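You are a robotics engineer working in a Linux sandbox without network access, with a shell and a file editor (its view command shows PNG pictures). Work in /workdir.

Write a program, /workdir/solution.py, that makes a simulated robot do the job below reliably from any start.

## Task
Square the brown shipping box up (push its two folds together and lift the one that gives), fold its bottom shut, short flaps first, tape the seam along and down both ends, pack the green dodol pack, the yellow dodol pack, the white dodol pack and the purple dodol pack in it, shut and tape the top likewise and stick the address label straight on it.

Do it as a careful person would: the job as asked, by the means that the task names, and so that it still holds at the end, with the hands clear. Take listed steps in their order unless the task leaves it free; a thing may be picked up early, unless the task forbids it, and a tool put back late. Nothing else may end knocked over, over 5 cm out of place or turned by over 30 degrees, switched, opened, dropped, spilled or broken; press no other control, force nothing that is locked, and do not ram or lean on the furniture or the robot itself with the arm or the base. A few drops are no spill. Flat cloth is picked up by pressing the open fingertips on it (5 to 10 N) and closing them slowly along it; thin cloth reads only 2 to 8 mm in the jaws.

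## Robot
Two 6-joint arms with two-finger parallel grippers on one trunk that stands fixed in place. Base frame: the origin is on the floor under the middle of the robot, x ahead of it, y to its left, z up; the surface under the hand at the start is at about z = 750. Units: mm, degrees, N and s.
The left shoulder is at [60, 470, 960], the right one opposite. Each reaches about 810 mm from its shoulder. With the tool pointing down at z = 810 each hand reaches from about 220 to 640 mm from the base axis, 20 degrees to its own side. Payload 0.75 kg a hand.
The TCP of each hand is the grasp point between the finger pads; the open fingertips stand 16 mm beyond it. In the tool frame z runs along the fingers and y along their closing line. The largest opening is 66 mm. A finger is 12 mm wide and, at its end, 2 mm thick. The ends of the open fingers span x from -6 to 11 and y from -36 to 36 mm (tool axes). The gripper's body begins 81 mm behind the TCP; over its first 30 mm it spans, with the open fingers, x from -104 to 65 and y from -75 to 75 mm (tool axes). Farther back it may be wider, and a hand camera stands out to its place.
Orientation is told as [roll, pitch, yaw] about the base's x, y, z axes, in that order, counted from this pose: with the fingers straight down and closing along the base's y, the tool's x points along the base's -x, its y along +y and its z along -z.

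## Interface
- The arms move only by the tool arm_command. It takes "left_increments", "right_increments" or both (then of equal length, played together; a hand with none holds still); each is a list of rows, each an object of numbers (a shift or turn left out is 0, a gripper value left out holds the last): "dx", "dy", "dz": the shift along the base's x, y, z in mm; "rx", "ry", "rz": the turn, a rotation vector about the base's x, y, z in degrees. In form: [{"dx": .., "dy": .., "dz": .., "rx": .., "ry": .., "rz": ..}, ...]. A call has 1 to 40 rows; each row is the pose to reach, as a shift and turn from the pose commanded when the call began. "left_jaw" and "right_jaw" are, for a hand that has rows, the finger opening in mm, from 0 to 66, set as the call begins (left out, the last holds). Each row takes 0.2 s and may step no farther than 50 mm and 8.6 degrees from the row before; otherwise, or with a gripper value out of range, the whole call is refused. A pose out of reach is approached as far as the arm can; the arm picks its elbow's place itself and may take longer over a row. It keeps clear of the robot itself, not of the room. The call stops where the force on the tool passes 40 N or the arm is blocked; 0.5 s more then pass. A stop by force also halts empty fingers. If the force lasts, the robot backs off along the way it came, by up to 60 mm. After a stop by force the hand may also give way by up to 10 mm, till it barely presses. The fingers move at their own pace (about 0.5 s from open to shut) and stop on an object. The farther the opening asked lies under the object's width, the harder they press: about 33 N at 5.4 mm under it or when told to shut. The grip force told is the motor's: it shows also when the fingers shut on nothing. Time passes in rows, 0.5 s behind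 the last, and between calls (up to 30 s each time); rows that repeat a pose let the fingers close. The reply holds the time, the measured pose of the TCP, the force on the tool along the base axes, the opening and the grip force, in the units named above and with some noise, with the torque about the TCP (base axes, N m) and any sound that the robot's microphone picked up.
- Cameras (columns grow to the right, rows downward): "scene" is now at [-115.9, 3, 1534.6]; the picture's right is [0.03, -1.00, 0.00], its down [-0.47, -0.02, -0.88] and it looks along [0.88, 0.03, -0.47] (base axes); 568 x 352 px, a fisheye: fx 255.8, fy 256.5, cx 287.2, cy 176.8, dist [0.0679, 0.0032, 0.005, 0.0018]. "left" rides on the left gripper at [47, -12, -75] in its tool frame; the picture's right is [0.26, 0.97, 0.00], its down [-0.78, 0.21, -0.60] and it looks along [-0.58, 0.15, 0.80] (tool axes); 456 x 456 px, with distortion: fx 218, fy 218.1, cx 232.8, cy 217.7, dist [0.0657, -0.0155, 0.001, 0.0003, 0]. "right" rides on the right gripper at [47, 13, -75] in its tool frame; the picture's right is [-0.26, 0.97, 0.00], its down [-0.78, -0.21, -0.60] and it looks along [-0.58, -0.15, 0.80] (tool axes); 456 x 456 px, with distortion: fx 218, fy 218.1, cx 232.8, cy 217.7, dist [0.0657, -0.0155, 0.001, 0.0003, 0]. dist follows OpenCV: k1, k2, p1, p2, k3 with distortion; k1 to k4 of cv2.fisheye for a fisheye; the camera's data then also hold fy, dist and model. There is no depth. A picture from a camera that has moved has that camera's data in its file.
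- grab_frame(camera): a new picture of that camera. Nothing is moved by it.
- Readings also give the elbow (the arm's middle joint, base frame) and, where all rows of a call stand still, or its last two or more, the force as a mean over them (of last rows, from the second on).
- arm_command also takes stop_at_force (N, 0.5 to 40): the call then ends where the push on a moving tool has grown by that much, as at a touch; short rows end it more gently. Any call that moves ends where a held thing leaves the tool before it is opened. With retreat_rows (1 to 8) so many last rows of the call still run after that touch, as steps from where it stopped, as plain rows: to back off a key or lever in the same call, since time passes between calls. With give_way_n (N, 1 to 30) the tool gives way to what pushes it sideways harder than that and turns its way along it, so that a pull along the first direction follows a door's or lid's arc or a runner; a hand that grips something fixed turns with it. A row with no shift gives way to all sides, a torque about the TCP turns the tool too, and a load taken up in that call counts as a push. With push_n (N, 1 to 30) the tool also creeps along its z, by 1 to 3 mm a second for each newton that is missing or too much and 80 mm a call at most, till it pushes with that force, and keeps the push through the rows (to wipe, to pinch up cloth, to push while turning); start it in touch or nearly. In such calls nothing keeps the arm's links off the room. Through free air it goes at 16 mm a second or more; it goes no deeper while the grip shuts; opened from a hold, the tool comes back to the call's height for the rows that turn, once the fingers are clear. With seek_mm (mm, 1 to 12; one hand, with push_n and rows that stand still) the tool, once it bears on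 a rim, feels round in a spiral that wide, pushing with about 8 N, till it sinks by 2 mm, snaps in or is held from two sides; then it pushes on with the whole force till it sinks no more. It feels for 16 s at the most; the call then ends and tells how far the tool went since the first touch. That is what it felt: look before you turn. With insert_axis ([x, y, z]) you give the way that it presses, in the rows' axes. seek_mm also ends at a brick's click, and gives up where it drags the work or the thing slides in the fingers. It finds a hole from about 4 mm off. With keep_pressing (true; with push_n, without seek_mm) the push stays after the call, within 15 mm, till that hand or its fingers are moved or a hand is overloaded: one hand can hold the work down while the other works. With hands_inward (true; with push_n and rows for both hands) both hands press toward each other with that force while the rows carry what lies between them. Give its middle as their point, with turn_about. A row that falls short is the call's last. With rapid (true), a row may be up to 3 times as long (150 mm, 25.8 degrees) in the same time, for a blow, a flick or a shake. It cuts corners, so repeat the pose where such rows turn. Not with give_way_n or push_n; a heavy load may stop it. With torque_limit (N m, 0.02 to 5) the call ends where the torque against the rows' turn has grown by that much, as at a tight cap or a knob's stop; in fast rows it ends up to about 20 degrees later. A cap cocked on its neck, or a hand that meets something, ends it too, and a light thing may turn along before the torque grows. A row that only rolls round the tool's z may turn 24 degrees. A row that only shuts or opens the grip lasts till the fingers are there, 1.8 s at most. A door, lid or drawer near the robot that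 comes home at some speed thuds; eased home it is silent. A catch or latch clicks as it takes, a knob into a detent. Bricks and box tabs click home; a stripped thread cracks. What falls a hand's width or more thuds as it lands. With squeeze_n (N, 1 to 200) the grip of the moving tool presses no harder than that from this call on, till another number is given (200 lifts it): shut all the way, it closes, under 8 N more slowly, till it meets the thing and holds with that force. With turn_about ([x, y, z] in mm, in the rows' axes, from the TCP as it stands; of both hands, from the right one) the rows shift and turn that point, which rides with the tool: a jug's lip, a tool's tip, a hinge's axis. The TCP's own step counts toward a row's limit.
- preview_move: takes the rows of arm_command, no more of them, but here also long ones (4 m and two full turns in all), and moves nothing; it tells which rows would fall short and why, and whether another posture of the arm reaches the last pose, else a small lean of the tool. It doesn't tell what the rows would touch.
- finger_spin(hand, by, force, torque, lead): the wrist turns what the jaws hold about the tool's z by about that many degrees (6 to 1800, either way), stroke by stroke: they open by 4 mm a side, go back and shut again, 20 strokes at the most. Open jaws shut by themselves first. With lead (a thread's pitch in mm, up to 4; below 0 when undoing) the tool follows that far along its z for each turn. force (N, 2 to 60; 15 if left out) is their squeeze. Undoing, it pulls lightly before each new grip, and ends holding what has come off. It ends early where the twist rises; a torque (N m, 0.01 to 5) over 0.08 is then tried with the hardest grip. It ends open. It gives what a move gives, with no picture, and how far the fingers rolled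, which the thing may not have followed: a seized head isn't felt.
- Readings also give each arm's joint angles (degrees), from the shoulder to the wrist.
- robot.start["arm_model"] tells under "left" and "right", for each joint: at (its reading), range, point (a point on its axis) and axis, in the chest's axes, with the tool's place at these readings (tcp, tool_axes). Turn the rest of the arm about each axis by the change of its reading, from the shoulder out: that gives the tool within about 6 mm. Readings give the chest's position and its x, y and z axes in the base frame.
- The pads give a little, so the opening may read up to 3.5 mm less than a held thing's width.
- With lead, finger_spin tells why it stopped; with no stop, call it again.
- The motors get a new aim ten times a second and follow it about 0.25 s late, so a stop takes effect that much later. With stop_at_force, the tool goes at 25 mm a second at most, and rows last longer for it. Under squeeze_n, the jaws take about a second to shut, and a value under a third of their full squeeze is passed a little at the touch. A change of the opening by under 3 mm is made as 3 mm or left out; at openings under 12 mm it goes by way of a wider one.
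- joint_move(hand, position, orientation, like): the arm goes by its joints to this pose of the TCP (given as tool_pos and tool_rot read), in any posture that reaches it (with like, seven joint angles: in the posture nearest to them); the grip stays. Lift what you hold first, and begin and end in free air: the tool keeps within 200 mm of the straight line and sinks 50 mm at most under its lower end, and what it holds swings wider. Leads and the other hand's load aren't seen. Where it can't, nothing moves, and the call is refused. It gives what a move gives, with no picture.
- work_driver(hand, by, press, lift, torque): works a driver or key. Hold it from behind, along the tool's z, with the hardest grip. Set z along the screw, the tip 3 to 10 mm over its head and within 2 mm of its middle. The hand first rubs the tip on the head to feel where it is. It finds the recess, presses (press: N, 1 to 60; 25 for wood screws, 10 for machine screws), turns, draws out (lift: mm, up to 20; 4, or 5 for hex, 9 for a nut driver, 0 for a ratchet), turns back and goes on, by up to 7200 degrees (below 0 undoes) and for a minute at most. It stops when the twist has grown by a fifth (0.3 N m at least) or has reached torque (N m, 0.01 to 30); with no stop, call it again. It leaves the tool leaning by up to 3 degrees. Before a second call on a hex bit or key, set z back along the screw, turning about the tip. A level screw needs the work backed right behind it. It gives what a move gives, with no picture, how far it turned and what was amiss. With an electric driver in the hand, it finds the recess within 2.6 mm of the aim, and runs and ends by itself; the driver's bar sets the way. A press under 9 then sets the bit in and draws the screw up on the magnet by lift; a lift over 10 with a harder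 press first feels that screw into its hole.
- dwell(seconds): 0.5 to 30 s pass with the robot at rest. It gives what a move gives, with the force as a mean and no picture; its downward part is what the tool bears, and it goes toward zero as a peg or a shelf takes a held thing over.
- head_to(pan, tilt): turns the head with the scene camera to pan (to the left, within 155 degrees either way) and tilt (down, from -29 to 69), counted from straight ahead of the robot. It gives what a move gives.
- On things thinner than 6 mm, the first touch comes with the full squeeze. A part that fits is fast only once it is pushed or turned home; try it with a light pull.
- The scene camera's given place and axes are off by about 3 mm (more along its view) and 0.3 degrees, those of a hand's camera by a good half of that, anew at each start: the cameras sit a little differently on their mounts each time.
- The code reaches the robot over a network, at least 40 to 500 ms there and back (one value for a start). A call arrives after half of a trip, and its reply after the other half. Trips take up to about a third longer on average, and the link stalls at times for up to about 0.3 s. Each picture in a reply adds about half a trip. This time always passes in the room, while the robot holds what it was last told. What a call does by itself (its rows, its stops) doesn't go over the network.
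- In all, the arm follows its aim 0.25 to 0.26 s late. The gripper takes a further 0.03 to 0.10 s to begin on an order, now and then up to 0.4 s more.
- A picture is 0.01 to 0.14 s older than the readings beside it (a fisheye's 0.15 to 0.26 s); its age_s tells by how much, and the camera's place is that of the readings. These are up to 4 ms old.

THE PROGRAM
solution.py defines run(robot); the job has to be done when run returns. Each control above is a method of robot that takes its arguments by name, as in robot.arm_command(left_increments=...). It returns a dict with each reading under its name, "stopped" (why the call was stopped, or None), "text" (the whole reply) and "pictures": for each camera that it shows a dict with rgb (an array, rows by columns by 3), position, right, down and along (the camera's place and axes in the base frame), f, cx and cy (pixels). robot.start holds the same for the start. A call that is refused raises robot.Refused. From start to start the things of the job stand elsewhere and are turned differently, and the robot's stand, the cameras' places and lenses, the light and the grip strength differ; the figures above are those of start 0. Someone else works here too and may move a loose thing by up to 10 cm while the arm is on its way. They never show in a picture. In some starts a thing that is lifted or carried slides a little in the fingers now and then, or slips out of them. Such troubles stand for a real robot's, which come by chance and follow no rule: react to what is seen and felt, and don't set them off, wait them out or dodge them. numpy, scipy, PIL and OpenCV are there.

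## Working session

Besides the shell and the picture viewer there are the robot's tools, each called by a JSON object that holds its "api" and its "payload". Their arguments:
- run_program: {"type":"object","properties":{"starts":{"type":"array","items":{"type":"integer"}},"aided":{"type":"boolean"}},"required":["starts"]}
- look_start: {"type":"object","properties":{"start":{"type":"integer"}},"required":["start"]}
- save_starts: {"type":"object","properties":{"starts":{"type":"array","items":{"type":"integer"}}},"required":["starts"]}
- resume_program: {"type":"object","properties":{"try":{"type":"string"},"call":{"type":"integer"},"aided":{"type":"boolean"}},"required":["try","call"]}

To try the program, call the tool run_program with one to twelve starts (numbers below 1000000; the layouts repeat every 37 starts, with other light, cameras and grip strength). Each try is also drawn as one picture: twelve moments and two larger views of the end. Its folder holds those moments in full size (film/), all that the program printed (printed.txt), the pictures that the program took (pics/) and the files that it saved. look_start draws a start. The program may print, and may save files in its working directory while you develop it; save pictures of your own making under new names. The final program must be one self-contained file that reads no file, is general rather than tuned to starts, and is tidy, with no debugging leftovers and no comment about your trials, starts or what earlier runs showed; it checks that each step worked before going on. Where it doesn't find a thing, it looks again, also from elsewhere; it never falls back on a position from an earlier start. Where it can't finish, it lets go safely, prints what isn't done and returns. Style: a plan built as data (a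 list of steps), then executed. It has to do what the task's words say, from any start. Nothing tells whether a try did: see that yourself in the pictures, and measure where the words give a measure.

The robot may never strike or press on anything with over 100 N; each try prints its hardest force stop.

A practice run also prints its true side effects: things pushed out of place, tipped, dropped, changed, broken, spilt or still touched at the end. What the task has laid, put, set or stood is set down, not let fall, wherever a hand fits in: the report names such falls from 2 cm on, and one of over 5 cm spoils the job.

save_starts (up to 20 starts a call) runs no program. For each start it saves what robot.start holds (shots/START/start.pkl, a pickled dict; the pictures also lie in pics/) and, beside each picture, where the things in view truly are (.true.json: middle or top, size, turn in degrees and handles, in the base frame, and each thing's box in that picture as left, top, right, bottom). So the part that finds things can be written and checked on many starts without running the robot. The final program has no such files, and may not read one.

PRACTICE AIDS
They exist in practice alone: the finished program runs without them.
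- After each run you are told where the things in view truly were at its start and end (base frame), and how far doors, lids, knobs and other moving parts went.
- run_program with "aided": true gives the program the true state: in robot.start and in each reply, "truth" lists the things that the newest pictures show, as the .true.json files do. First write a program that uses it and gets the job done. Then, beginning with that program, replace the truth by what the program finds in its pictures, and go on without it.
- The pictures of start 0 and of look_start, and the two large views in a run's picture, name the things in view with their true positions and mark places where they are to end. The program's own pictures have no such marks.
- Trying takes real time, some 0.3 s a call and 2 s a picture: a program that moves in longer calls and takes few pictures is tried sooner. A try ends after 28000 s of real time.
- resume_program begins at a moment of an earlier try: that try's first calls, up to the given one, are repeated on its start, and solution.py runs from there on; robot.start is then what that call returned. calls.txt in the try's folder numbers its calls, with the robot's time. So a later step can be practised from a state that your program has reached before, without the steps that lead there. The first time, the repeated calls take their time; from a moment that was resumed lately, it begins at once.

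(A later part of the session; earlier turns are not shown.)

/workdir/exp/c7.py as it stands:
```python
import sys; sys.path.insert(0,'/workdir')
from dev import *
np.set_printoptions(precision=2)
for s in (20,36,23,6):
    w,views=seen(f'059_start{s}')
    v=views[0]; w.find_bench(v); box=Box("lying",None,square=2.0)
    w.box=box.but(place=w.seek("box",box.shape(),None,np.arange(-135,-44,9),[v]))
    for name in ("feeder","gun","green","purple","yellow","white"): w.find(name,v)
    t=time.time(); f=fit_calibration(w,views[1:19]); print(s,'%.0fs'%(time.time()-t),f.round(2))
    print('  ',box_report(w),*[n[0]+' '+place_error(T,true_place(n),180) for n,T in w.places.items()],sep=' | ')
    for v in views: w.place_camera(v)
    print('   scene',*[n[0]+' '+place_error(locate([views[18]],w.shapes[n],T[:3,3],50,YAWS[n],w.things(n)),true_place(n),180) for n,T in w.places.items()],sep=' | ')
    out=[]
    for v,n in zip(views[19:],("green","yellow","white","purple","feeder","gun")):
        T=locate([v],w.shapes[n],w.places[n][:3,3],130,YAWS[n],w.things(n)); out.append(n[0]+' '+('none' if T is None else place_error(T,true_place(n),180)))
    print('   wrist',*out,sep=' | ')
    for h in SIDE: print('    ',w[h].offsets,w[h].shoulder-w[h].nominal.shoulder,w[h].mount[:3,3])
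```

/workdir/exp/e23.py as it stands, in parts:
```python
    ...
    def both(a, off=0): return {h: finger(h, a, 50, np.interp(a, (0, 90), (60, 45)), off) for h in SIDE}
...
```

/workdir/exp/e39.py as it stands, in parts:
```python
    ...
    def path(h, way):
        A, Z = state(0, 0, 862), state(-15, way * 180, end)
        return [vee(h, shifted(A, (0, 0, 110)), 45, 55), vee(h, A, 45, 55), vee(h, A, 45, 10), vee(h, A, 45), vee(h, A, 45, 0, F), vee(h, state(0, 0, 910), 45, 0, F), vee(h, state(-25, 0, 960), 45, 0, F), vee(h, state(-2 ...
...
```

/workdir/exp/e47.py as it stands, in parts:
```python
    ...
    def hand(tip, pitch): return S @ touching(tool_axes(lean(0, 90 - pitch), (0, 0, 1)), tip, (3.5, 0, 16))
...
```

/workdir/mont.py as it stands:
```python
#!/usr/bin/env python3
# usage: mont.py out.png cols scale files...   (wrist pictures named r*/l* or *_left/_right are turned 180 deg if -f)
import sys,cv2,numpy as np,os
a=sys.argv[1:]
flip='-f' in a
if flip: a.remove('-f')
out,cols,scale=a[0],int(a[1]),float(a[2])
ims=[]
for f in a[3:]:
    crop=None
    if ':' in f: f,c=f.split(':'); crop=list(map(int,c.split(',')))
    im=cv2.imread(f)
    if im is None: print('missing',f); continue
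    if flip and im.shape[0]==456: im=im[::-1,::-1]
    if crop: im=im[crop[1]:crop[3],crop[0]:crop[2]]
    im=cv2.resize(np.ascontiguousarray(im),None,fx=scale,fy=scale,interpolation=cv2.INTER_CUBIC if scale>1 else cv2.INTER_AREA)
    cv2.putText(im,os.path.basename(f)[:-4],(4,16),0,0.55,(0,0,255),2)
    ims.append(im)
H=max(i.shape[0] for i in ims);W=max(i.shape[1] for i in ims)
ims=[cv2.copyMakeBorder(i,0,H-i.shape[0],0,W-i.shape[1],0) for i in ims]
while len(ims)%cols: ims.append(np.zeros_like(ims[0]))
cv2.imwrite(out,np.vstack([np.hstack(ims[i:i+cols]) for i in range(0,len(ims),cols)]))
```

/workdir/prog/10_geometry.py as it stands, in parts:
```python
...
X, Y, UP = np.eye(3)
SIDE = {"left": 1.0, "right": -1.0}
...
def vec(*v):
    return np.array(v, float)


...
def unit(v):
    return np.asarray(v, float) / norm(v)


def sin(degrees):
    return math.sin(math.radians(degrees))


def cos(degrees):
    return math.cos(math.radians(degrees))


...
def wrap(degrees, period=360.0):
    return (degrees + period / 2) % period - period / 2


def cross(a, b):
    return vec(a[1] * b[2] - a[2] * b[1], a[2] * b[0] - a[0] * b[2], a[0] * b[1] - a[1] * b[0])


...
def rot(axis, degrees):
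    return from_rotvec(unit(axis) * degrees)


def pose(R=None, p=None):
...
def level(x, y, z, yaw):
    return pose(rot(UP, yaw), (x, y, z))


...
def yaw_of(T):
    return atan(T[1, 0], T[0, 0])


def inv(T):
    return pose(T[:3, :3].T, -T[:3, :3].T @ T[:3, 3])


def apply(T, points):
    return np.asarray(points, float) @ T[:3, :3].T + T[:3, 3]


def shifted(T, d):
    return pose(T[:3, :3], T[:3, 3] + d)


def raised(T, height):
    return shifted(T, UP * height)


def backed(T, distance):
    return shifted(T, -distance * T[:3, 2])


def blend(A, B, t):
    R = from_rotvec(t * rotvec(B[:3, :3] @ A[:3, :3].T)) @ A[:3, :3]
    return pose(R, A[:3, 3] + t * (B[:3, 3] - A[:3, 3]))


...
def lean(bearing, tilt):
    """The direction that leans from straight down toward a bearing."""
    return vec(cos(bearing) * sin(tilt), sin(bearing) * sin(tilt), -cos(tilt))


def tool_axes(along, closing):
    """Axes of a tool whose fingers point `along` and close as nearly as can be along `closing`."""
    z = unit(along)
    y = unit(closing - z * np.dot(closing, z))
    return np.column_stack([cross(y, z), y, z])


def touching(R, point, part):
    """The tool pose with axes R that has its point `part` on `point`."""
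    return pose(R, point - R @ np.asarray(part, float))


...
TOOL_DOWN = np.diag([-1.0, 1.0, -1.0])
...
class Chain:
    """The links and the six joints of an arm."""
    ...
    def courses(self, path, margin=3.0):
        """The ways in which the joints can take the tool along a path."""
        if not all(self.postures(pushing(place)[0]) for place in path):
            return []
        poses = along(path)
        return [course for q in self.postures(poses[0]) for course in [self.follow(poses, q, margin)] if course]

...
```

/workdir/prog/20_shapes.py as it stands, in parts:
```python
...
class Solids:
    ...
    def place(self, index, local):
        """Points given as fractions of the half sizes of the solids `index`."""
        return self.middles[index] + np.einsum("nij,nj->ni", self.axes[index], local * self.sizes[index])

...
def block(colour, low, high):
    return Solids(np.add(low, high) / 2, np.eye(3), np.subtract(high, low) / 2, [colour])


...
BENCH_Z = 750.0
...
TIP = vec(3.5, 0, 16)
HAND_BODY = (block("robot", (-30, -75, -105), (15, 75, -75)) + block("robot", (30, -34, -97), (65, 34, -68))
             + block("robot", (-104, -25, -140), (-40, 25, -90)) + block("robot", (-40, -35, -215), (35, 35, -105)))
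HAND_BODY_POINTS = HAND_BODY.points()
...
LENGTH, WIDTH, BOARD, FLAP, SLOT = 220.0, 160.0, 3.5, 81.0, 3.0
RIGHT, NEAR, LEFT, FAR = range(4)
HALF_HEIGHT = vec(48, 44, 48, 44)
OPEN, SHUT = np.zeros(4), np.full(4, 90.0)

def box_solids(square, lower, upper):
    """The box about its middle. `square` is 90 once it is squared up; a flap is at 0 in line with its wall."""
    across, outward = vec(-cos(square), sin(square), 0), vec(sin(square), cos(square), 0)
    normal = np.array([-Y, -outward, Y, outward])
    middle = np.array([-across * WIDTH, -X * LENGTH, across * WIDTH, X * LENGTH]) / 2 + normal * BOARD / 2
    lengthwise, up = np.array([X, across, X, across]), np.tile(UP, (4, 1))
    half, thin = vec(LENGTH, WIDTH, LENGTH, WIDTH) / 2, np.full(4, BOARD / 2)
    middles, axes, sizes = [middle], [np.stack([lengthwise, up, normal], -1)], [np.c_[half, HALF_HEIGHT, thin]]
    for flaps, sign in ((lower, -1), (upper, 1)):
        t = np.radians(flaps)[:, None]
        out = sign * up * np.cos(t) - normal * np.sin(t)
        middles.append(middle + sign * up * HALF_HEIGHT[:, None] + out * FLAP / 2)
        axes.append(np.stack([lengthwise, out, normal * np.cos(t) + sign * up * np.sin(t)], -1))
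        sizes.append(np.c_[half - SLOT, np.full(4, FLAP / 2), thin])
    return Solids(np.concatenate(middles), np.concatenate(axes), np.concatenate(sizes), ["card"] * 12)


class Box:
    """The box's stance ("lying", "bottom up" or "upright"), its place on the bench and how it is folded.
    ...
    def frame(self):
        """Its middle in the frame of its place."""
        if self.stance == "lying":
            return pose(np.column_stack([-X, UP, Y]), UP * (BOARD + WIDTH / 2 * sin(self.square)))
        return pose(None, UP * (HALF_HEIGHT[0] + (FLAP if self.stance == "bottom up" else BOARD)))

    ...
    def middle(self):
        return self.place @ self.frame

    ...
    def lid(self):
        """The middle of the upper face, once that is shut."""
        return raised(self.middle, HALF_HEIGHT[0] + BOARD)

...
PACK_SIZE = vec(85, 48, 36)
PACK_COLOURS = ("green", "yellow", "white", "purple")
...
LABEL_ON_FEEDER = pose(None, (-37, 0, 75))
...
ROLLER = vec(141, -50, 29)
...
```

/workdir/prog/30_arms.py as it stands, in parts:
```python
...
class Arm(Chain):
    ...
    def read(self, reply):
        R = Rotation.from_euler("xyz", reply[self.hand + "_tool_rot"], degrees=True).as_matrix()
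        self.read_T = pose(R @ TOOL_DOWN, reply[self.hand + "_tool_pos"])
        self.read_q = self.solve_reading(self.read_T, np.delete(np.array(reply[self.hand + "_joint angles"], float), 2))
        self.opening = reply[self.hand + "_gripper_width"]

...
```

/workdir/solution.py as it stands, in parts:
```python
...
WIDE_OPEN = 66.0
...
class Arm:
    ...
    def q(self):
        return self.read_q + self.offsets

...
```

```bash
cd /workdir
ls runs/031_start26/*.png runs/055_start26/*.png runs/056_start26/*.png runs/057_start26/*.png | tr '\n' ' '; python3 mont.py v/a.png 3 1.2 runs/031_start26/gun0.png runs/031_start26/gun2.png runs/031_start26/gun3.png runs/056_start26/far.png runs/056_start26/near.png runs/056_start26/overleft.png
```

```text
runs/031_start26/both.png runs/031_start26/film.png runs/031_start26/gun0.png runs/031_start26/gun1.png runs/031_start26/gun2.png runs/031_start26/gun3.png runs/031_start26/held.png runs/031_start26/s0.png runs/031_start26/s1.png runs/031_start26/s2.png runs/031_start26/s3.png runs/031_start26/swung.png runs/031_start26/sync.png runs/055_start26/a.png runs/055_start26/b.png runs/055_start26/end.png runs/055_start26/film.png runs/055_start26/held.png runs/055_start26/mid.png runs/055_start26/pressed.png runs/055_start26/s0.png runs/056_start26/atleft.png runs/056_start26/atscene.png runs/056_start26/far.png runs/056_start26/film.png runs/056_start26/near.png runs/056_start26/offleft.png runs/056_start26/offscene.png runs/056_start26/overleft.png runs/056_start26/overscene.png runs/056_start26/pinchleft.png runs/056_start26/pinchscene.png runs/056_start26/preleft.png runs/056_start26/prescene.png runs/056_start26/upleft.png runs/056_start26/upscene.png runs/057_start26/backleft.png runs/057_start26/backright.png runs/057_start26/doneright.png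 runs/057_start26/donescene.png runs/057_start26/film.png runs/057_start26/lowleft.png runs/057_start26/openleft.png runs/057_start26/openright.png runs/057_start26/pressright.png runs/057_start26/seeright.png runs/057_start26/touchleft.png 
```

View /workdir/v/a.png

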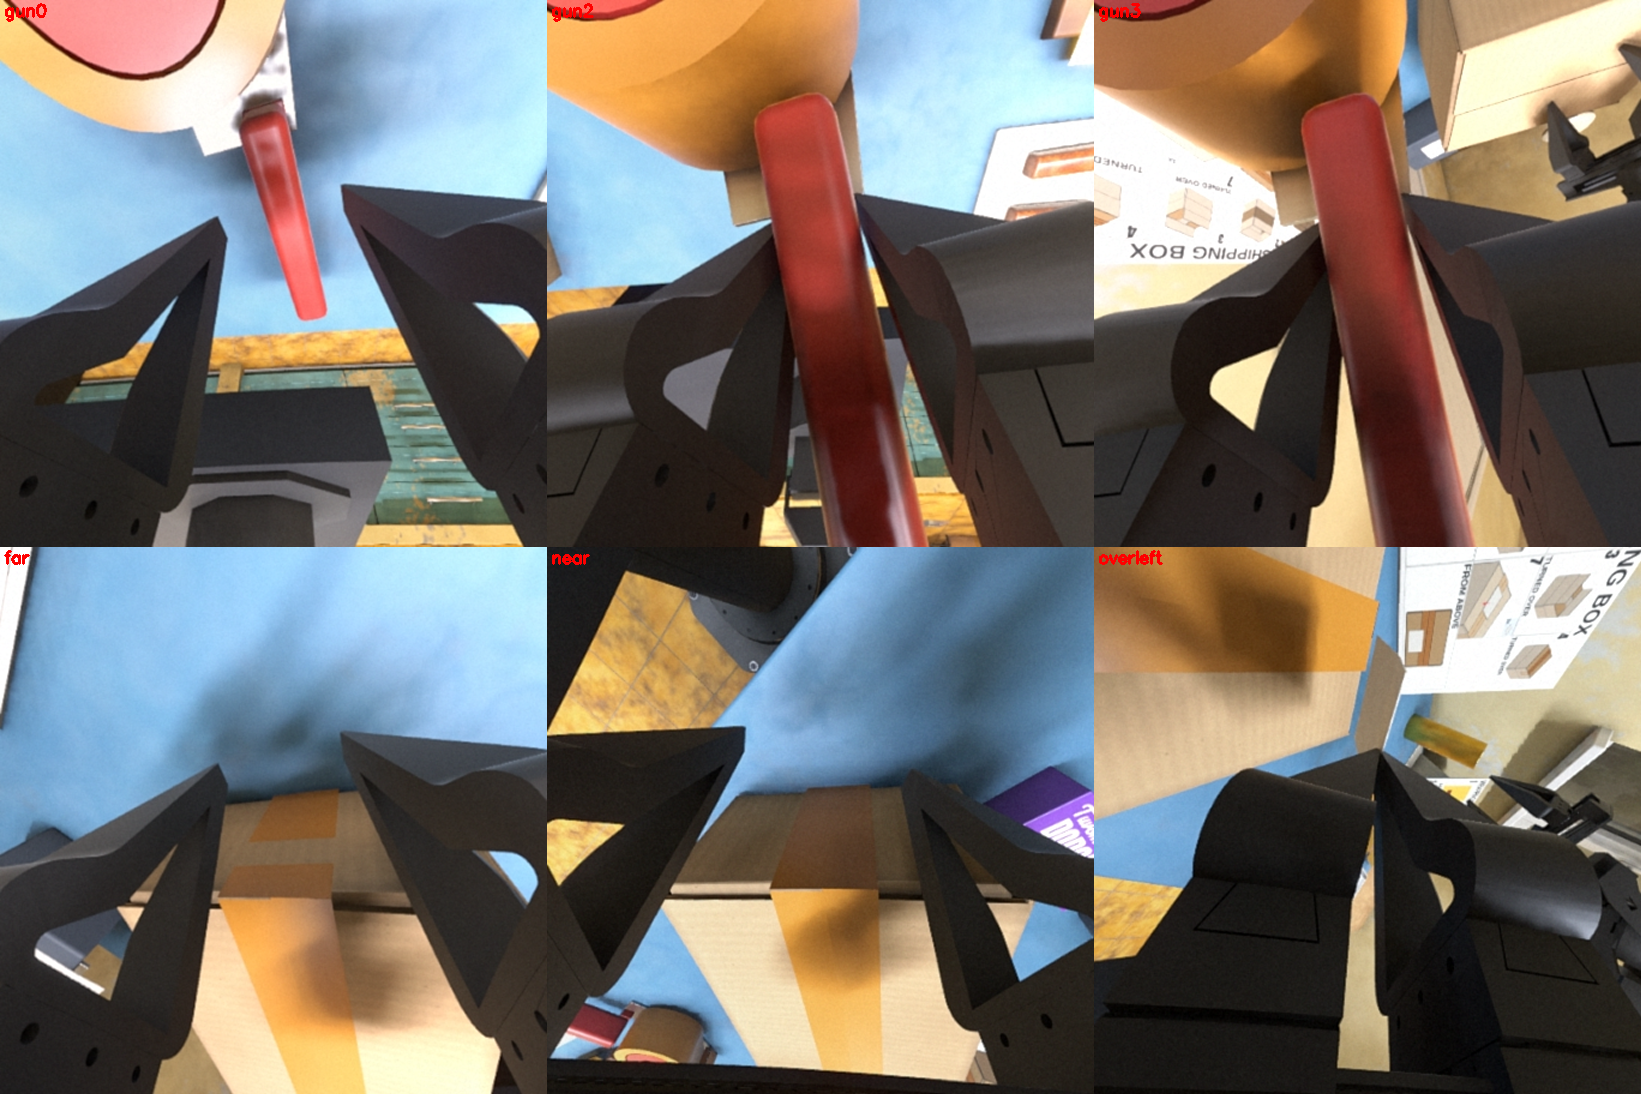

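```bash
cd /workdir && python3 - <<'E'
p='prog/20_shapes.py'; s=open(p).read()
s=s.replace('block("robot", (-104, -25, -140), (-40, 25, -90))','block("robot", (-104, -25, -140), (-40, 25, -81))')
s=s.replace('''        out = sign * up * np.cos(t) - normal * np.sin(t)
        middles.append(middle + sign * up * HALF_HEIGHT[:, None] + out * FLAP / 2)
        axes.append(np.stack([lengthwise, out, normal * np.cos(t) + sign * up * np.sin(t)], -1))
''','''        out, face = sign * up * np.cos(t) - normal * np.sin(t), normal * np.cos(t) + sign * up * np.sin(t)
        middles.append(middle + sign * up * HALF_HEIGHT[:, None] + out * FLAP / 2 + (face - normal) * BOARD / 2)
        axes.append(np.stack([lengthwise, out, face], -1))
''')
s=s.replace('(FLAP if self.stance == "bottom up" else BOARD)','(FLAP if self.stance == "bottom up" else 2)')
s=s.replace('HALF_HEIGHT = vec(48, 44, 48, 44)\n','HALF_HEIGHT, OUTWARD = vec(48, 44, 48, 44), np.array([-Y, -X, Y, X])\n')
open(p,'w').write(s)
E
cat > prog/60_paths.py <<'E'
# ---------------------------------------------------------------- the hands' paths
# A path is a dict of named legs, each a list of places. Where there is a choice, a list of paths is given.

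def whole(path):
    return [place for leg in path.values() for place in leg]


def sliding(box, goal):
    """Two fingertips press on the box and draw it over the bench."""
    spot = vec(-120, 0, 10) if box.stance == "lying" else vec(0, -20, box.lid[2, 3] - BENCH_Z)
    push = 3 * unit(apply(goal, spot) - apply(box.place, spot) + 1e-6) - 11 * UP
    paths = []
    for turn in (0, 90, 180, 270):
        hold = touching(rot(UP, turn) @ TOOL_DOWN, spot, TIP)
        start, end = box.place @ hold, goal @ hold
        paths.append(dict(come=[raised(start, 45), raised(start, 6)], press=[(start, push * UP)],
                          draw=[(blend(start, end, 0.1), push), (end, push)], leave=[end, raised(end, 45)]))
    return paths


def squaring(box, goal, hand):
    """The hands push the two folds together and lift them, well past square, as the creases spring back."""
    def at(angle, tip, squeeze, share=1.0, lift=0.0):
        half = (LENGTH * cos(tip) + WIDTH * cos(angle - tip)) / 2
        left, right = vec(-half, 0, 4.5 + LENGTH * sin(tip)), vec(half, 0, 6 + WIDTH * sin(angle - tip))
        slack = unit(right - left) * (min(angle / 23, 3) - squeeze)
        if hand == "left":
            R = tool_axes(lean(0, np.interp(angle, (0, 70, 112, 140), (30, 45, 45, 35))), -X)
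            T = touching(R, left - slack, (3, -3, 12))
        else:
            R = tool_axes(lean(180, np.interp(angle, (0, 70, 112, 140), (10, -3, -3, 25))), -Y)
            T = touching(R, right + slack, (12, 0, 12))
        return raised(blend(box.place, goal, share) @ T, lift)

    start = box.square
    return dict(come=[at(start, 0, -12, 0, 60), at(start, 0, -12, 0, 15)], grip=[at(start, 0, -12, 0), at(start, 0, 8, 0)],
                lift=[at(start + t * (112 - start), 25 * t, 8, t) for t in np.linspace(0, 1, 13)[1:]],
                overbend=[at(124, 38, 8), at(136, 50, 8)],
                ease=[at(124, 38, 8), at(112, 25, 8), at(100, 12, 4), at(92, 4, 0)],
                leave=[at(92, 2, -25), at(92, 2, -50, lift=60)])


def standing_up(box, goal):
    """The upper bottom flap of the lying box is pinched, and the box swung up to stand on its top flaps."""
    half = HALF_HEIGHT[0] + FLAP

    def carried(pitch, share, lift):
        height = half * sin(pitch) + (WIDTH / 2 + BOARD) * cos(pitch) + lift
        return raised(blend(box.place, goal, share), height) @ pose(rot(X, -pitch))

    paths = []
    for slant, side in itertools.product((24, 10, 35), (1, -1)):
        hold = pose(tool_axes(lean(90 + slant, 90), side * UP),
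                    (WIDTH / 2 * cos(box.square), 22 - half, WIDTH / 2 * sin(box.square) + BOARD / 2))
        grasp, end = box.middle @ inv(pose(box.frame[:3, :3])) @ hold, carried(90, 1, 0) @ hold
        paths.append(dict(come=[shifted(grasp, -55 * box.place[:3, 1])], grasp=[grasp], lift=[raised(grasp, 30)],
                          carry=[carried(90 * t, t, 30) @ hold for t in np.linspace(0, 1, 8)[1:]], put=[end],
                          leave=[raised(end, 55)]))
    return paths


def on_flap(wall, angle, radius, sideways=0.0):
    """In the lid's frame: a point on the outside of an upper flap, and the direction that pushes the flap shut."""
    out = OUTWARD[wall]
    hinge = out * (WIDTH, LENGTH)[wall % 2] / 2 + UP * (HALF_HEIGHT[wall] - HALF_HEIGHT[0] - BOARD)
    face = out * cos(angle) + UP * sin(angle)
    return hinge + radius * (UP * cos(angle) - out * sin(angle)) + BOARD * face + sideways * (X, Y)[wall % 2], -face


def turning(box, goal):
    """A long flap of the standing box is pinched, and the box lifted a little and set down anew."""
    paths = []
    for wall, slant, side, half_turn in itertools.product((RIGHT, LEFT), (0, 20, -20), (1, -1), (0, 180)):
        point, inward = on_flap(wall, box.flaps[wall], FLAP - 16)
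        down = cross(X, inward) * np.sign(cross(inward, X)[2])
        grasp = box.lid @ pose(tool_axes(down * cos(slant) + X * sin(slant), side * inward), point + inward * BOARD / 2)
        hold, end = inv(box.place) @ grasp, goal @ pose(rot(UP, half_turn))
        if abs(wrap(yaw_of(end) - yaw_of(box.place))) < 120:
            paths.append(dict(come=[raised(grasp, 60)], grasp=[grasp], lift=[raised(grasp, 20)],
                              carry=[raised(blend(box.place, end, t) @ hold, 20) for t in (0.25, 0.5, 0.75, 1)],
                              put=[end @ hold], leave=[raised(end @ hold, 55)]))
    return paths


def folding(box, wall, angle, radius, tilt, force=0.0, off=0.0, sideways=0.0, camera_out=True):
    """Fingertips side by side push on a flap, leaning toward the box's middle by `tilt`."""
    point, inward = on_flap(wall, angle, radius, sideways)
    R = tool_axes(-OUTWARD[wall] * sin(tilt) - UP * cos(tilt), cross(OUTWARD[wall], UP) * (1 if camera_out else -1))
    return box.lid @ touching(R, point - inward * (off + 7.5 * abs(R[:, 0] @ inward)), TIP), box.lid[:3, :3] @ inward * force


def overbending(box, hand):
    """A short flap of the empty box is bent far in, so that it stays level afterwards."""
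    wall = NEAR if hand == "left" else FAR

    def at(angle, force=0.0, off=0.0):
        tilt = np.interp(angle, (0, 70, 90, 130, 152), (50, 30, 25, 15, 10 if hand == "left" else 4))
        return folding(box, wall, angle, np.interp(angle, (0, 70, 150), (55, 54, 56)), tilt, force, off,
                       camera_out=hand == "left")

    start = min(box.flaps[wall], 70) - 5
    return dict(come=[raised(at(start, off=25)[0], 50), at(start, off=25)],
                fold=[at(a, a / 45) for a in np.linspace(start, 153, 12)],
                leave=[at(130, off=3), at(110, off=6), at(85, off=10), raised(at(85, off=10)[0], 110)])


def long_flap(box, hand):
    """A long flap is pushed shut, from where it stands."""
    wall = LEFT if hand == "left" else RIGHT

    def at(angle, off=0.0):
        radius = np.interp(angle, (35, 80), (66 if box.stance == "upright" else 50, 55))
        sideways = np.interp(angle, (50, 90), (0 if box.stance == "upright" else -45, -45))
        return folding(box, wall, angle, radius, np.interp(angle, (0, 90), (60, 45)), max(angle, 0) * (off == 0) / 8.5,
                       off, sideways)

    start = min(box.flaps[wall], 60)
    return dict(come=[raised(at(start, 25)[0], 60), at(start, 25)], fold=[at(a) for a in np.linspace(start, 90, 9)])


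def pressing(box, hand, point, tilt, turn=0.0, roll=0.0, finger=0, force=0.0):
    """Open fingertips press on the lid; `finger` is 1 to place the far one at the point, 0 for their middle."""
    s = SIDE[hand]
    R = rot(UP, turn) @ rot(Y, roll) @ tool_axes(lean(-90 * s, tilt), s * X)
    return box.lid @ touching(R, point, (11, 34 * s * finger, 16)), -force * UP


def straddling(box, hand):
    """While the right hand holds its flap, the left one swings a finger over the seam and then holds both."""
    if hand == "right":
        return dict(hold=[pressing(box, hand, (-45, -38, 0), 55, force=11)],
                    leave=[pressing(box, hand, (-45, -38, 12), 55), pressing(box, hand, (-45, -80, 70), 55)])

    def at(tilt, turn, roll, force, height=0):
        return pressing(box, hand, (-11, 31, height), tilt, turn, roll, 1, force)

    return dict(swing=[at(45, 0, 8, 7), at(40, 30, 10, 7), at(35, 60, 10, 7)],
                hold=[at(35, 62, 0, 26 if box.stance == "upright" else 17)],
                leave=[at(35, 62, 0, 0), at(35, 62, 0, 0, 15), pressing(box, hand, (10, 90, 40), 50, 30)],
                steady=[pressing(box, hand, (45, 8, height), 50, 25, force=force)
                        for height, force in ((25, 0), (0, 0), (0, 20))],
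                free=[pressing(box, hand, (45, 8, height), 50, 25) for height in (0, 30, 70)])


def shutting_short(box, hand):
    """The short flaps of the packed box: the right hand folds the far one, then holds both under its fingertips."""
    if hand == "left":
        def near(angle, force=0.0, off=0.0):
            return folding(box, NEAR, angle, 55, 48, force, off, 25, camera_out=False)

        start = min(box.flaps[NEAR], 60)
        return dict(come=[raised(near(start, off=25)[0], 60), near(start, off=25)],
                    fold=[near(a, a / 15) for a in np.linspace(start, 100, 8)],
                    leave=[near(90, off=10), near(60, off=30), raised(near(0, off=25)[0], 60)])

    def far(angle, radius=58, force=0.0, off=0.0):
        point, inward = on_flap(FAR, angle, radius, -50)
        return (box.lid @ touching(tool_axes(-UP, X), point - inward * off, TIP + 33 * Y),
                box.lid[:3, :3] @ inward * force)

    start = min(box.flaps[FAR], 60)
    return dict(come=[raised(far(start, off=17)[0], 60), far(start, off=17)],
                fold=[far(a, force=a / 13) for a in np.linspace(start, 90, 8)], span=[far(90, 77, 10, -2.5)],
                press=[far(90, 77, 20, -11)], leave=[far(90, 77, off=7), far(90, 77, off=105)])


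def flaring(box, hand):
    """The long flaps are bent outward from within, to make room for the hand."""
    s = SIDE[hand]

    def at(across, height):
        return box.lid @ touching(tool_axes(lean(-90 * s, 20), -s * X), (-45, s * across, height), (0, 0, 16))

    return dict(come=[at(55, 115)], enter=[at(50, 95), at(50, 53)], bend=[at(80, 43), at(103, 29)],
                leave=[at(70, 67), at(80, 120)])


def flipping(box, landing, hand):
    """Two opposite corners are clasped between open fingers, and the box is rolled over about that diagonal."""
    s, corner = SIDE[hand], vec(LENGTH / 2 + BOARD, -WIDTH / 2 - BOARD, 0)
    diagonal, bearing = unit(corner), 45 - 90 * s

    def at(frame, pitch, off=0.0, force=0.0):
        inward = lean(bearing, 90)
        R = tool_axes(lean(bearing, 90 - pitch), cross(inward, UP))
        depth = WIDE_OPEN / 2 - off - 7.5 * abs(sin(pitch))
        return frame @ touching(R, inward * depth - s * corner, TIP), frame[:3, :3] @ diagonal * s * force

    def aloft(roll, height, yaw=-50):
        return level(398, -55, height, yaw) @ pose(rot(diagonal, roll))

    start = raised(box.middle, -17)
    end = raised(Box("upright", landing).middle, 18) @ pose(rot(X, 180))
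    return dict(come=[at(raised(start, 90), 45, 55), at(start, 45, 55), at(start, 45, 12)],
                clasp=[at(start, 45), at(start, 45, force=9)], lift=[at(raised(start, 48), 45, force=9)],
                rise=[at(aloft(0, 960, -47), 45, force=9), at(aloft(0, 1010), 0, force=9)],
                roll=[at(aloft(roll, 1010), 0, force=9) for roll in range(15, 181, 15)],
                lower=[at(raised(blend(aloft(180, end[2, 3]), end, 0.5), 100), -40, force=9),
                       at(raised(end, 20), -45, force=9)],
                put=[at(raised(end, -4), -45, force=9)],
                leave=[at(end, -45), at(end, -45, 50), at(raised(end, 120), -45, 60)])


# The gun's handle is gripped with the hand leaning toward the roll, so that the handle's end bears on the hand.
GUN_GRASP = pose(tool_axes(lean(0, 36), -Y), (-52, -18, 25))
GUN_LOAD = (0.4, vec(50, 0, 45))


def fetching_gun(place, box):
    """The gun is lifted, turned with its roller down and brought beside the box's far end."""
    ready = taping(box, inv(GUN_GRASP))["come"][0][0]
    paths = []
    for askew, way in itertools.product((0, 5, -5, 10, -10), (0, 360)):
        grasp = place @ pose(rot(UP, askew) @ GUN_GRASP[:3, :3], GUN_GRASP[:3, 3])
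        first, last = yaw_of(place) + askew, yaw_of(box.place) - 90 + way
        hanging = [pose(tool_axes(-UP, rot(UP, first + t * (last - first)) @ -Y), (430, -500 + 60 * t, 1000 + 50 * t))
                   for t in np.linspace(0, 1, 7)]
        paths.append(dict(come=[raised(grasp, 75)], grasp=[grasp], lift=[raised(grasp, 25)],
                          carry=[raised(grasp, 90)] + hanging + [raised(ready, 0)]))
    return paths


def taping(box, gun):
    """The roller goes up the far wall, along the seam and down the near wall; `gun` is its pose in the hand."""
    end, radius = LENGTH / 2 + BOARD, 10.0

    def at(x, z, tilt, push=(0, 0), y=0):
        R = rot(Y, -tilt) @ np.column_stack([-UP, X, -Y])
        return box.lid @ touching(R, (x, y, z), ROLLER) @ inv(gun), box.lid[:3, :3] @ vec(push[0], 0, push[1])

    wall, low = end + radius, -44 if box.stance == "upright" else -52
    return dict(come=[at(150, 40, 0, y=-130), at(150, -20, 0), at(145, low, 0)],
                up=[at(wall + 6, low, 0), at(wall, low, 0), at(wall, low, 0, (-3, 0)), at(wall, low, 0, (-3, 0)),
                    at(wall, -10, 0, (-3, 0)), at(wall, -2, 0, (-2, 0)), at(125, 8, 0), at(122, 20, 0), at(103, 20, 0)],
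                begin=[at(103, radius, 0), at(103, radius, 0, (0, -8)), at(103, radius, 0, (0, -8)),
                       at(35, radius, 10, (0, -8))],
                along=[at(-40, radius, 36, (0, -9)), at(-80, radius, 46, (0, -9))],
                down=[at(-end, radius, 52, (0, -9))]
                + [at(-end - radius * sin(a), radius * cos(a), 55, (force * sin(a), -force * cos(a)))
                   for a, force in ((30, 6), (60, 4), (90, 3))]
                + [at(-wall, -8, 57, (3.5, 0)), at(-wall, -56, 57, (3.5, 0))],
                cut=[at(-wall, -56, 45, (3, 0)), at(-wall - 2, -56, 35, (3, 0)), at(-150, -56, 35)],
                leave=[at(-160, 20, 20, y=-30), at(-160, 60, 20, y=-160)])


def pack_grasp(tilt, ahead):
    return pose(tool_axes(lean(0, tilt), Y), (ahead, 0, 30))


def taking_pack(place, grasps):
    """A pack is gripped across its width; the path ends with the grasp, in the pack's frame as it is then counted."""
    return [dict(come=[backed(T, 70)], grasp=[T], lift=[raised(T, 12)], held=[grasp])
            for grasp in grasps for half_turn in (0, 180) for T in [place @ pose(rot(UP, half_turn)) @ grasp]]


# Where the packs go in the box: along the seam, the layer, and how the hand leans and grips for that place.
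SLOTS = dict(zip(PACK_COLOURS, ((58, 0, 25, -15), (-35, 0, 10, 15), (58, 1, 25, -15), (-35, 1, 10, 15))))


def slot_place(box, name):
    return box.middle @ pose(None, (SLOTS[name][0], 0, SLOTS[name][1] * PACK_SIZE[2] - HALF_HEIGHT[1] + 1.5))


def packing(box, name, grasp):
    """A held pack is lowered into its place between the flaps."""
    end = slot_place(box, name) @ grasp
    over = box.lid @ pose(tool_axes(lean(0, 25), Y), (-35, 0, 130))
    way = [blend(over, end, 0.5)] if SLOTS[name][0] > 0 else [raised(end, box.lid[2, 3] + 60 - end[2, 3])]
    return dict(come=[over], enter=way + [backed(end, 12)], put=[raised(end, -2)], leave=[backed(end, 12)] + way + [over])


def label_hold(frame, tip, pitch, side):
    return frame @ touching(tool_axes(lean(0, 90 - pitch), side * UP), tip, TIP)


def labelling(feeder, box):
    """The label is pinched by its free end, peeled off and laid down far end first."""
    edge = feeder @ LABEL_ON_FEEDER @ pose(None, (-45, 0, 0))
    return [dict(come=[label_hold(edge, (-40, 0, 18), 20, side)], grasp=[label_hold(edge, (12, 0, 0), 20, side)],
                 peel=[label_hold(edge, (12, 0, 25), 10, side), label_hold(edge, (-10, 0, 90), 10, side)],
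                 carry=[label_hold(box.lid, (-18, -25, height), 30, side) for height in (95, 60)],
                 lay=[label_hold(box.lid, (x, -25, height), pitch, side)
                      for x, height, pitch in ((-18, 44, 30), (-26, 28, 28), (-31, 14, 27), (-33, 5, 27))],
                 ease=[label_hold(box.lid, (-33, -25, 9), 27, side)],
                 leave=[label_hold(box.lid, (-55, -25, 9), 27, side)],
                 away=[label_hold(box.lid, (-100, 0, 45), 27, side)]) for side in (1, -1)]


def dabbing(box, spots):
    """Two fingertips press the label down at these places along the seam."""
    def at(x, height, force=0.0):
        return box.lid @ touching(tool_axes(-UP, Y), (x, -25, height), TIP), -force * UP

    return dict(come=[at(spots[0], 60)],
                dab=[place for x in spots for place in (at(x, 10), at(x, 0), at(x, 0, 8), at(x, 0, 8), at(x, 10))])


E
cat > exp/p1.py <<'E'
import sys; sys.path.insert(0,'/workdir')
from dev import *
A={h:Chain(h) for h in SIDE}
def marg(h,*options):
    best=None
    for k,p in enumerate(options):
        P=p if isinstance(p,list) else whole(p)
        for c in A[h].courses(P,0):
            m=min(map(joint_margin,c)); s=min(abs(q[4]) for q in c)
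            if best is None or m>best[0]: best=(m,k,s)
    return '  -  ' if best is None else '%2.0f/%d%s'%(best[0],best[1],'s' if best[2]<10 else ' ')
def row(st):
    bo,to=Box('bottom up',st),Box('upright',st,flaps=(-17,0,-17,0)); land=level(st[0,3],-100,750,-110)
    cw=Box('bottom up',level(390,-75,750,-90))
    r={}
    r['turn']=marg('right',*turning(cw,st))
    for n,b in (('b',bo),('t',to)):
        for h in SIDE: r['long'+n+h[0]]=marg(h,whole(long_flap(b,h))+whole(straddling(b,h)))
        r['tape'+n]=marg('right',taping(b,inv(GUN_GRASP)))
    for h in SIDE:
        r['flip'+h[0]]=marg(h,flipping(bo,land,h)); r['flare'+h[0]]=marg(h,flaring(to,h)); r['short'+h[0]]=marg(h,shutting_short(to,h))
    r['turn2']=marg('right',*turning(Box('upright',land),st))
    for n in PACK_COLOURS[:2]+PACK_COLOURS[2:3]: r[n]=marg('left',packing(to,n,pack_grasp(*SLOTS[n][2:])))
    r['dab']=marg('right',dabbing(to,(33,-38)))
    r['gun']=marg('right',*[whole(p)+whole(taping(to,inv(GUN_GRASP))) for p in fetching_gun(level(459,-498,750,10),to)])
    return r
first=True
for yaw in (-25,-15,-35):
  for x,y in ((400,-55),(400,-80),(400,-30),(370,-55),(370,-80),(370,-105),(425,-55)):
    r=row(level(x,y,750,yaw))
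    if first: print(' '*13,*['%-6s'%k[:6] for k in r]); first=False
    print('%3d %4d %3d '%(x,y,yaw),*['%-6s'%v for v in r.values()])
E
python3 exp/p1.py
```

```text
              turn   longbl longbr tapeb  longtl longtr tapet  flipl  flarel shortl flipr  flarer shortr turn2  green  yellow white  dab    gun   
400  -55 -25  29/2   28/0   40/0   38/0   22/0   35/0   39/0   28/0s  31/0   38/0   33/0   10/0   11/0   43/2    5/0    7/0    7/0   31/0   20/7  
400  -80 -25  29/2   17/0   37/0   42/0   18/0   33/0   43/0   28/0s  20/0   34/0   33/0   13/0   13/0   43/2     -      -      -    34/0   20/7  
400  -30 -25  29/2   32/0     -    33/0   25/0     -    36/0   28/0s  36/0   41/0   32/0    7/0    9/0   43/2   12/0   16/0   15/0   27/0   20/7  
370  -55 -25  29/2   32/0     -    47/0   26/0   30/0s  39/0   27/0s  36/0   39/0   35/0    6/0    8/0   46/21  10/0   14/0   13/0   35/0   20/7  
370  -80 -25  29/2   28/0   33/0   51/0   22/0   27/0s  42/0   27/0s  31/0   36/0   35/0    9/0   10/0   46/21   1/0     -     3/0   38/0   20/7  
370 -105 -25  29/2   18/0   30/0   54/0   18/0   25/0   45/0   27/0s  20/0   32/0   35/0   12/0   12/0   46/21    -      -      -    42/0   20/7  
425  -55 -25  29/2   17/0   43/0   29/0   18/0   39/0   39/0   28/0   21/0   36/0   29/0   13/0   13/0   40/2     -      -      -    27/0   20/7  
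400  -55 -15  29/2   33/0   44/0   20/0   26/0   43/0   34/0     -    35/0   34/0   23/0   25/0   22/0   43/2    2/0     -     5/0   29/0   20/7  
400  -80 -15  29/2   29/0   41/0   26/0   23/0   41/0     -      -    29/0   30/0   24/0   28/0   24/0   43/2     -      -      -    33/0     -   
400  -30 -15  28/2   36/0   47/0   12/0   30/0   45/0   32/0     -    39/0   37/0   21/0   22/0    9/0   42/2   10/0   15/0   14/0   25/0   20/7  
370  -55 -15  29/2   37/0   39/0   34/0   30/0   37/0   40/0     -    39/0   35/0   29/0   22/0   19/0   46/21   8/0   12/0   11/0   33/0   20/7  
370  -80 -15  29/2   33/0   37/0   38/0   27/0   35/0   43/0s    -    35/0   31/0   30/0   25/0   21/0   46/21    -      -      -    37/0   20/7s 
370 -105 -15  29/2   29/0   35/0   42/0   23/0   34/0     -      -    28/0   27/0   31/0   28/0   23/0   46/21    -      -      -    40/0     -   
425  -55 -15  28/2   29/0   48/0     -    23/0   48/0   26/0s    -    31/0   33/0   17/0   28/0    5/0   40/2     -      -      -    25/0   20/7s 
400  -55 -35  29/1   11/0     -    36/0   10/0     -    29/0   28/0s  20/0   40/0   33/0     -      -    43/2    6/0   11/0    9/0   32/0   20/7  
400  -80 -35  29/4     -      -    41/0     -    28/0s  33/0   28/0s   4/0   37/0   33/0     -     2/0   43/2     -      -      -    36/0   20/7  
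400  -30 -35  29/1   24/0     -    31/0   14/0     -    24/0   28/0s  30/0   43/0   33/0     -      -    43/2   13/0   17/0   16/0   28/0   20/7  
370  -55 -35  31/4   26/0     -    35/0   18/0   27/0s  28/0   27/0s  32/0   42/0   35/0    0/0     -    46/21  11/0   16/0   14/0   36/0   20/7  
370  -80 -35  32/4   14/0     -    40/0   15/0   23/0s  32/0   27/0s  21/0   39/0   35/0     -      -    46/21   3/0    4/0    6/0   40/0   20/7  
370 -105 -35  32/4     -    29/0s  44/0    9/0   20/0s  36/0   27/0s   4/0   35/0   35/0     -     1/0   46/10    -      -      -    43/0   20/7  
425  -55 -35  29/1     -      -    36/0     -      -    29/0   28/0    5/0   39/0   29/0     -     2/0   40/2     -      -     1/0   28/0   20/7  
```

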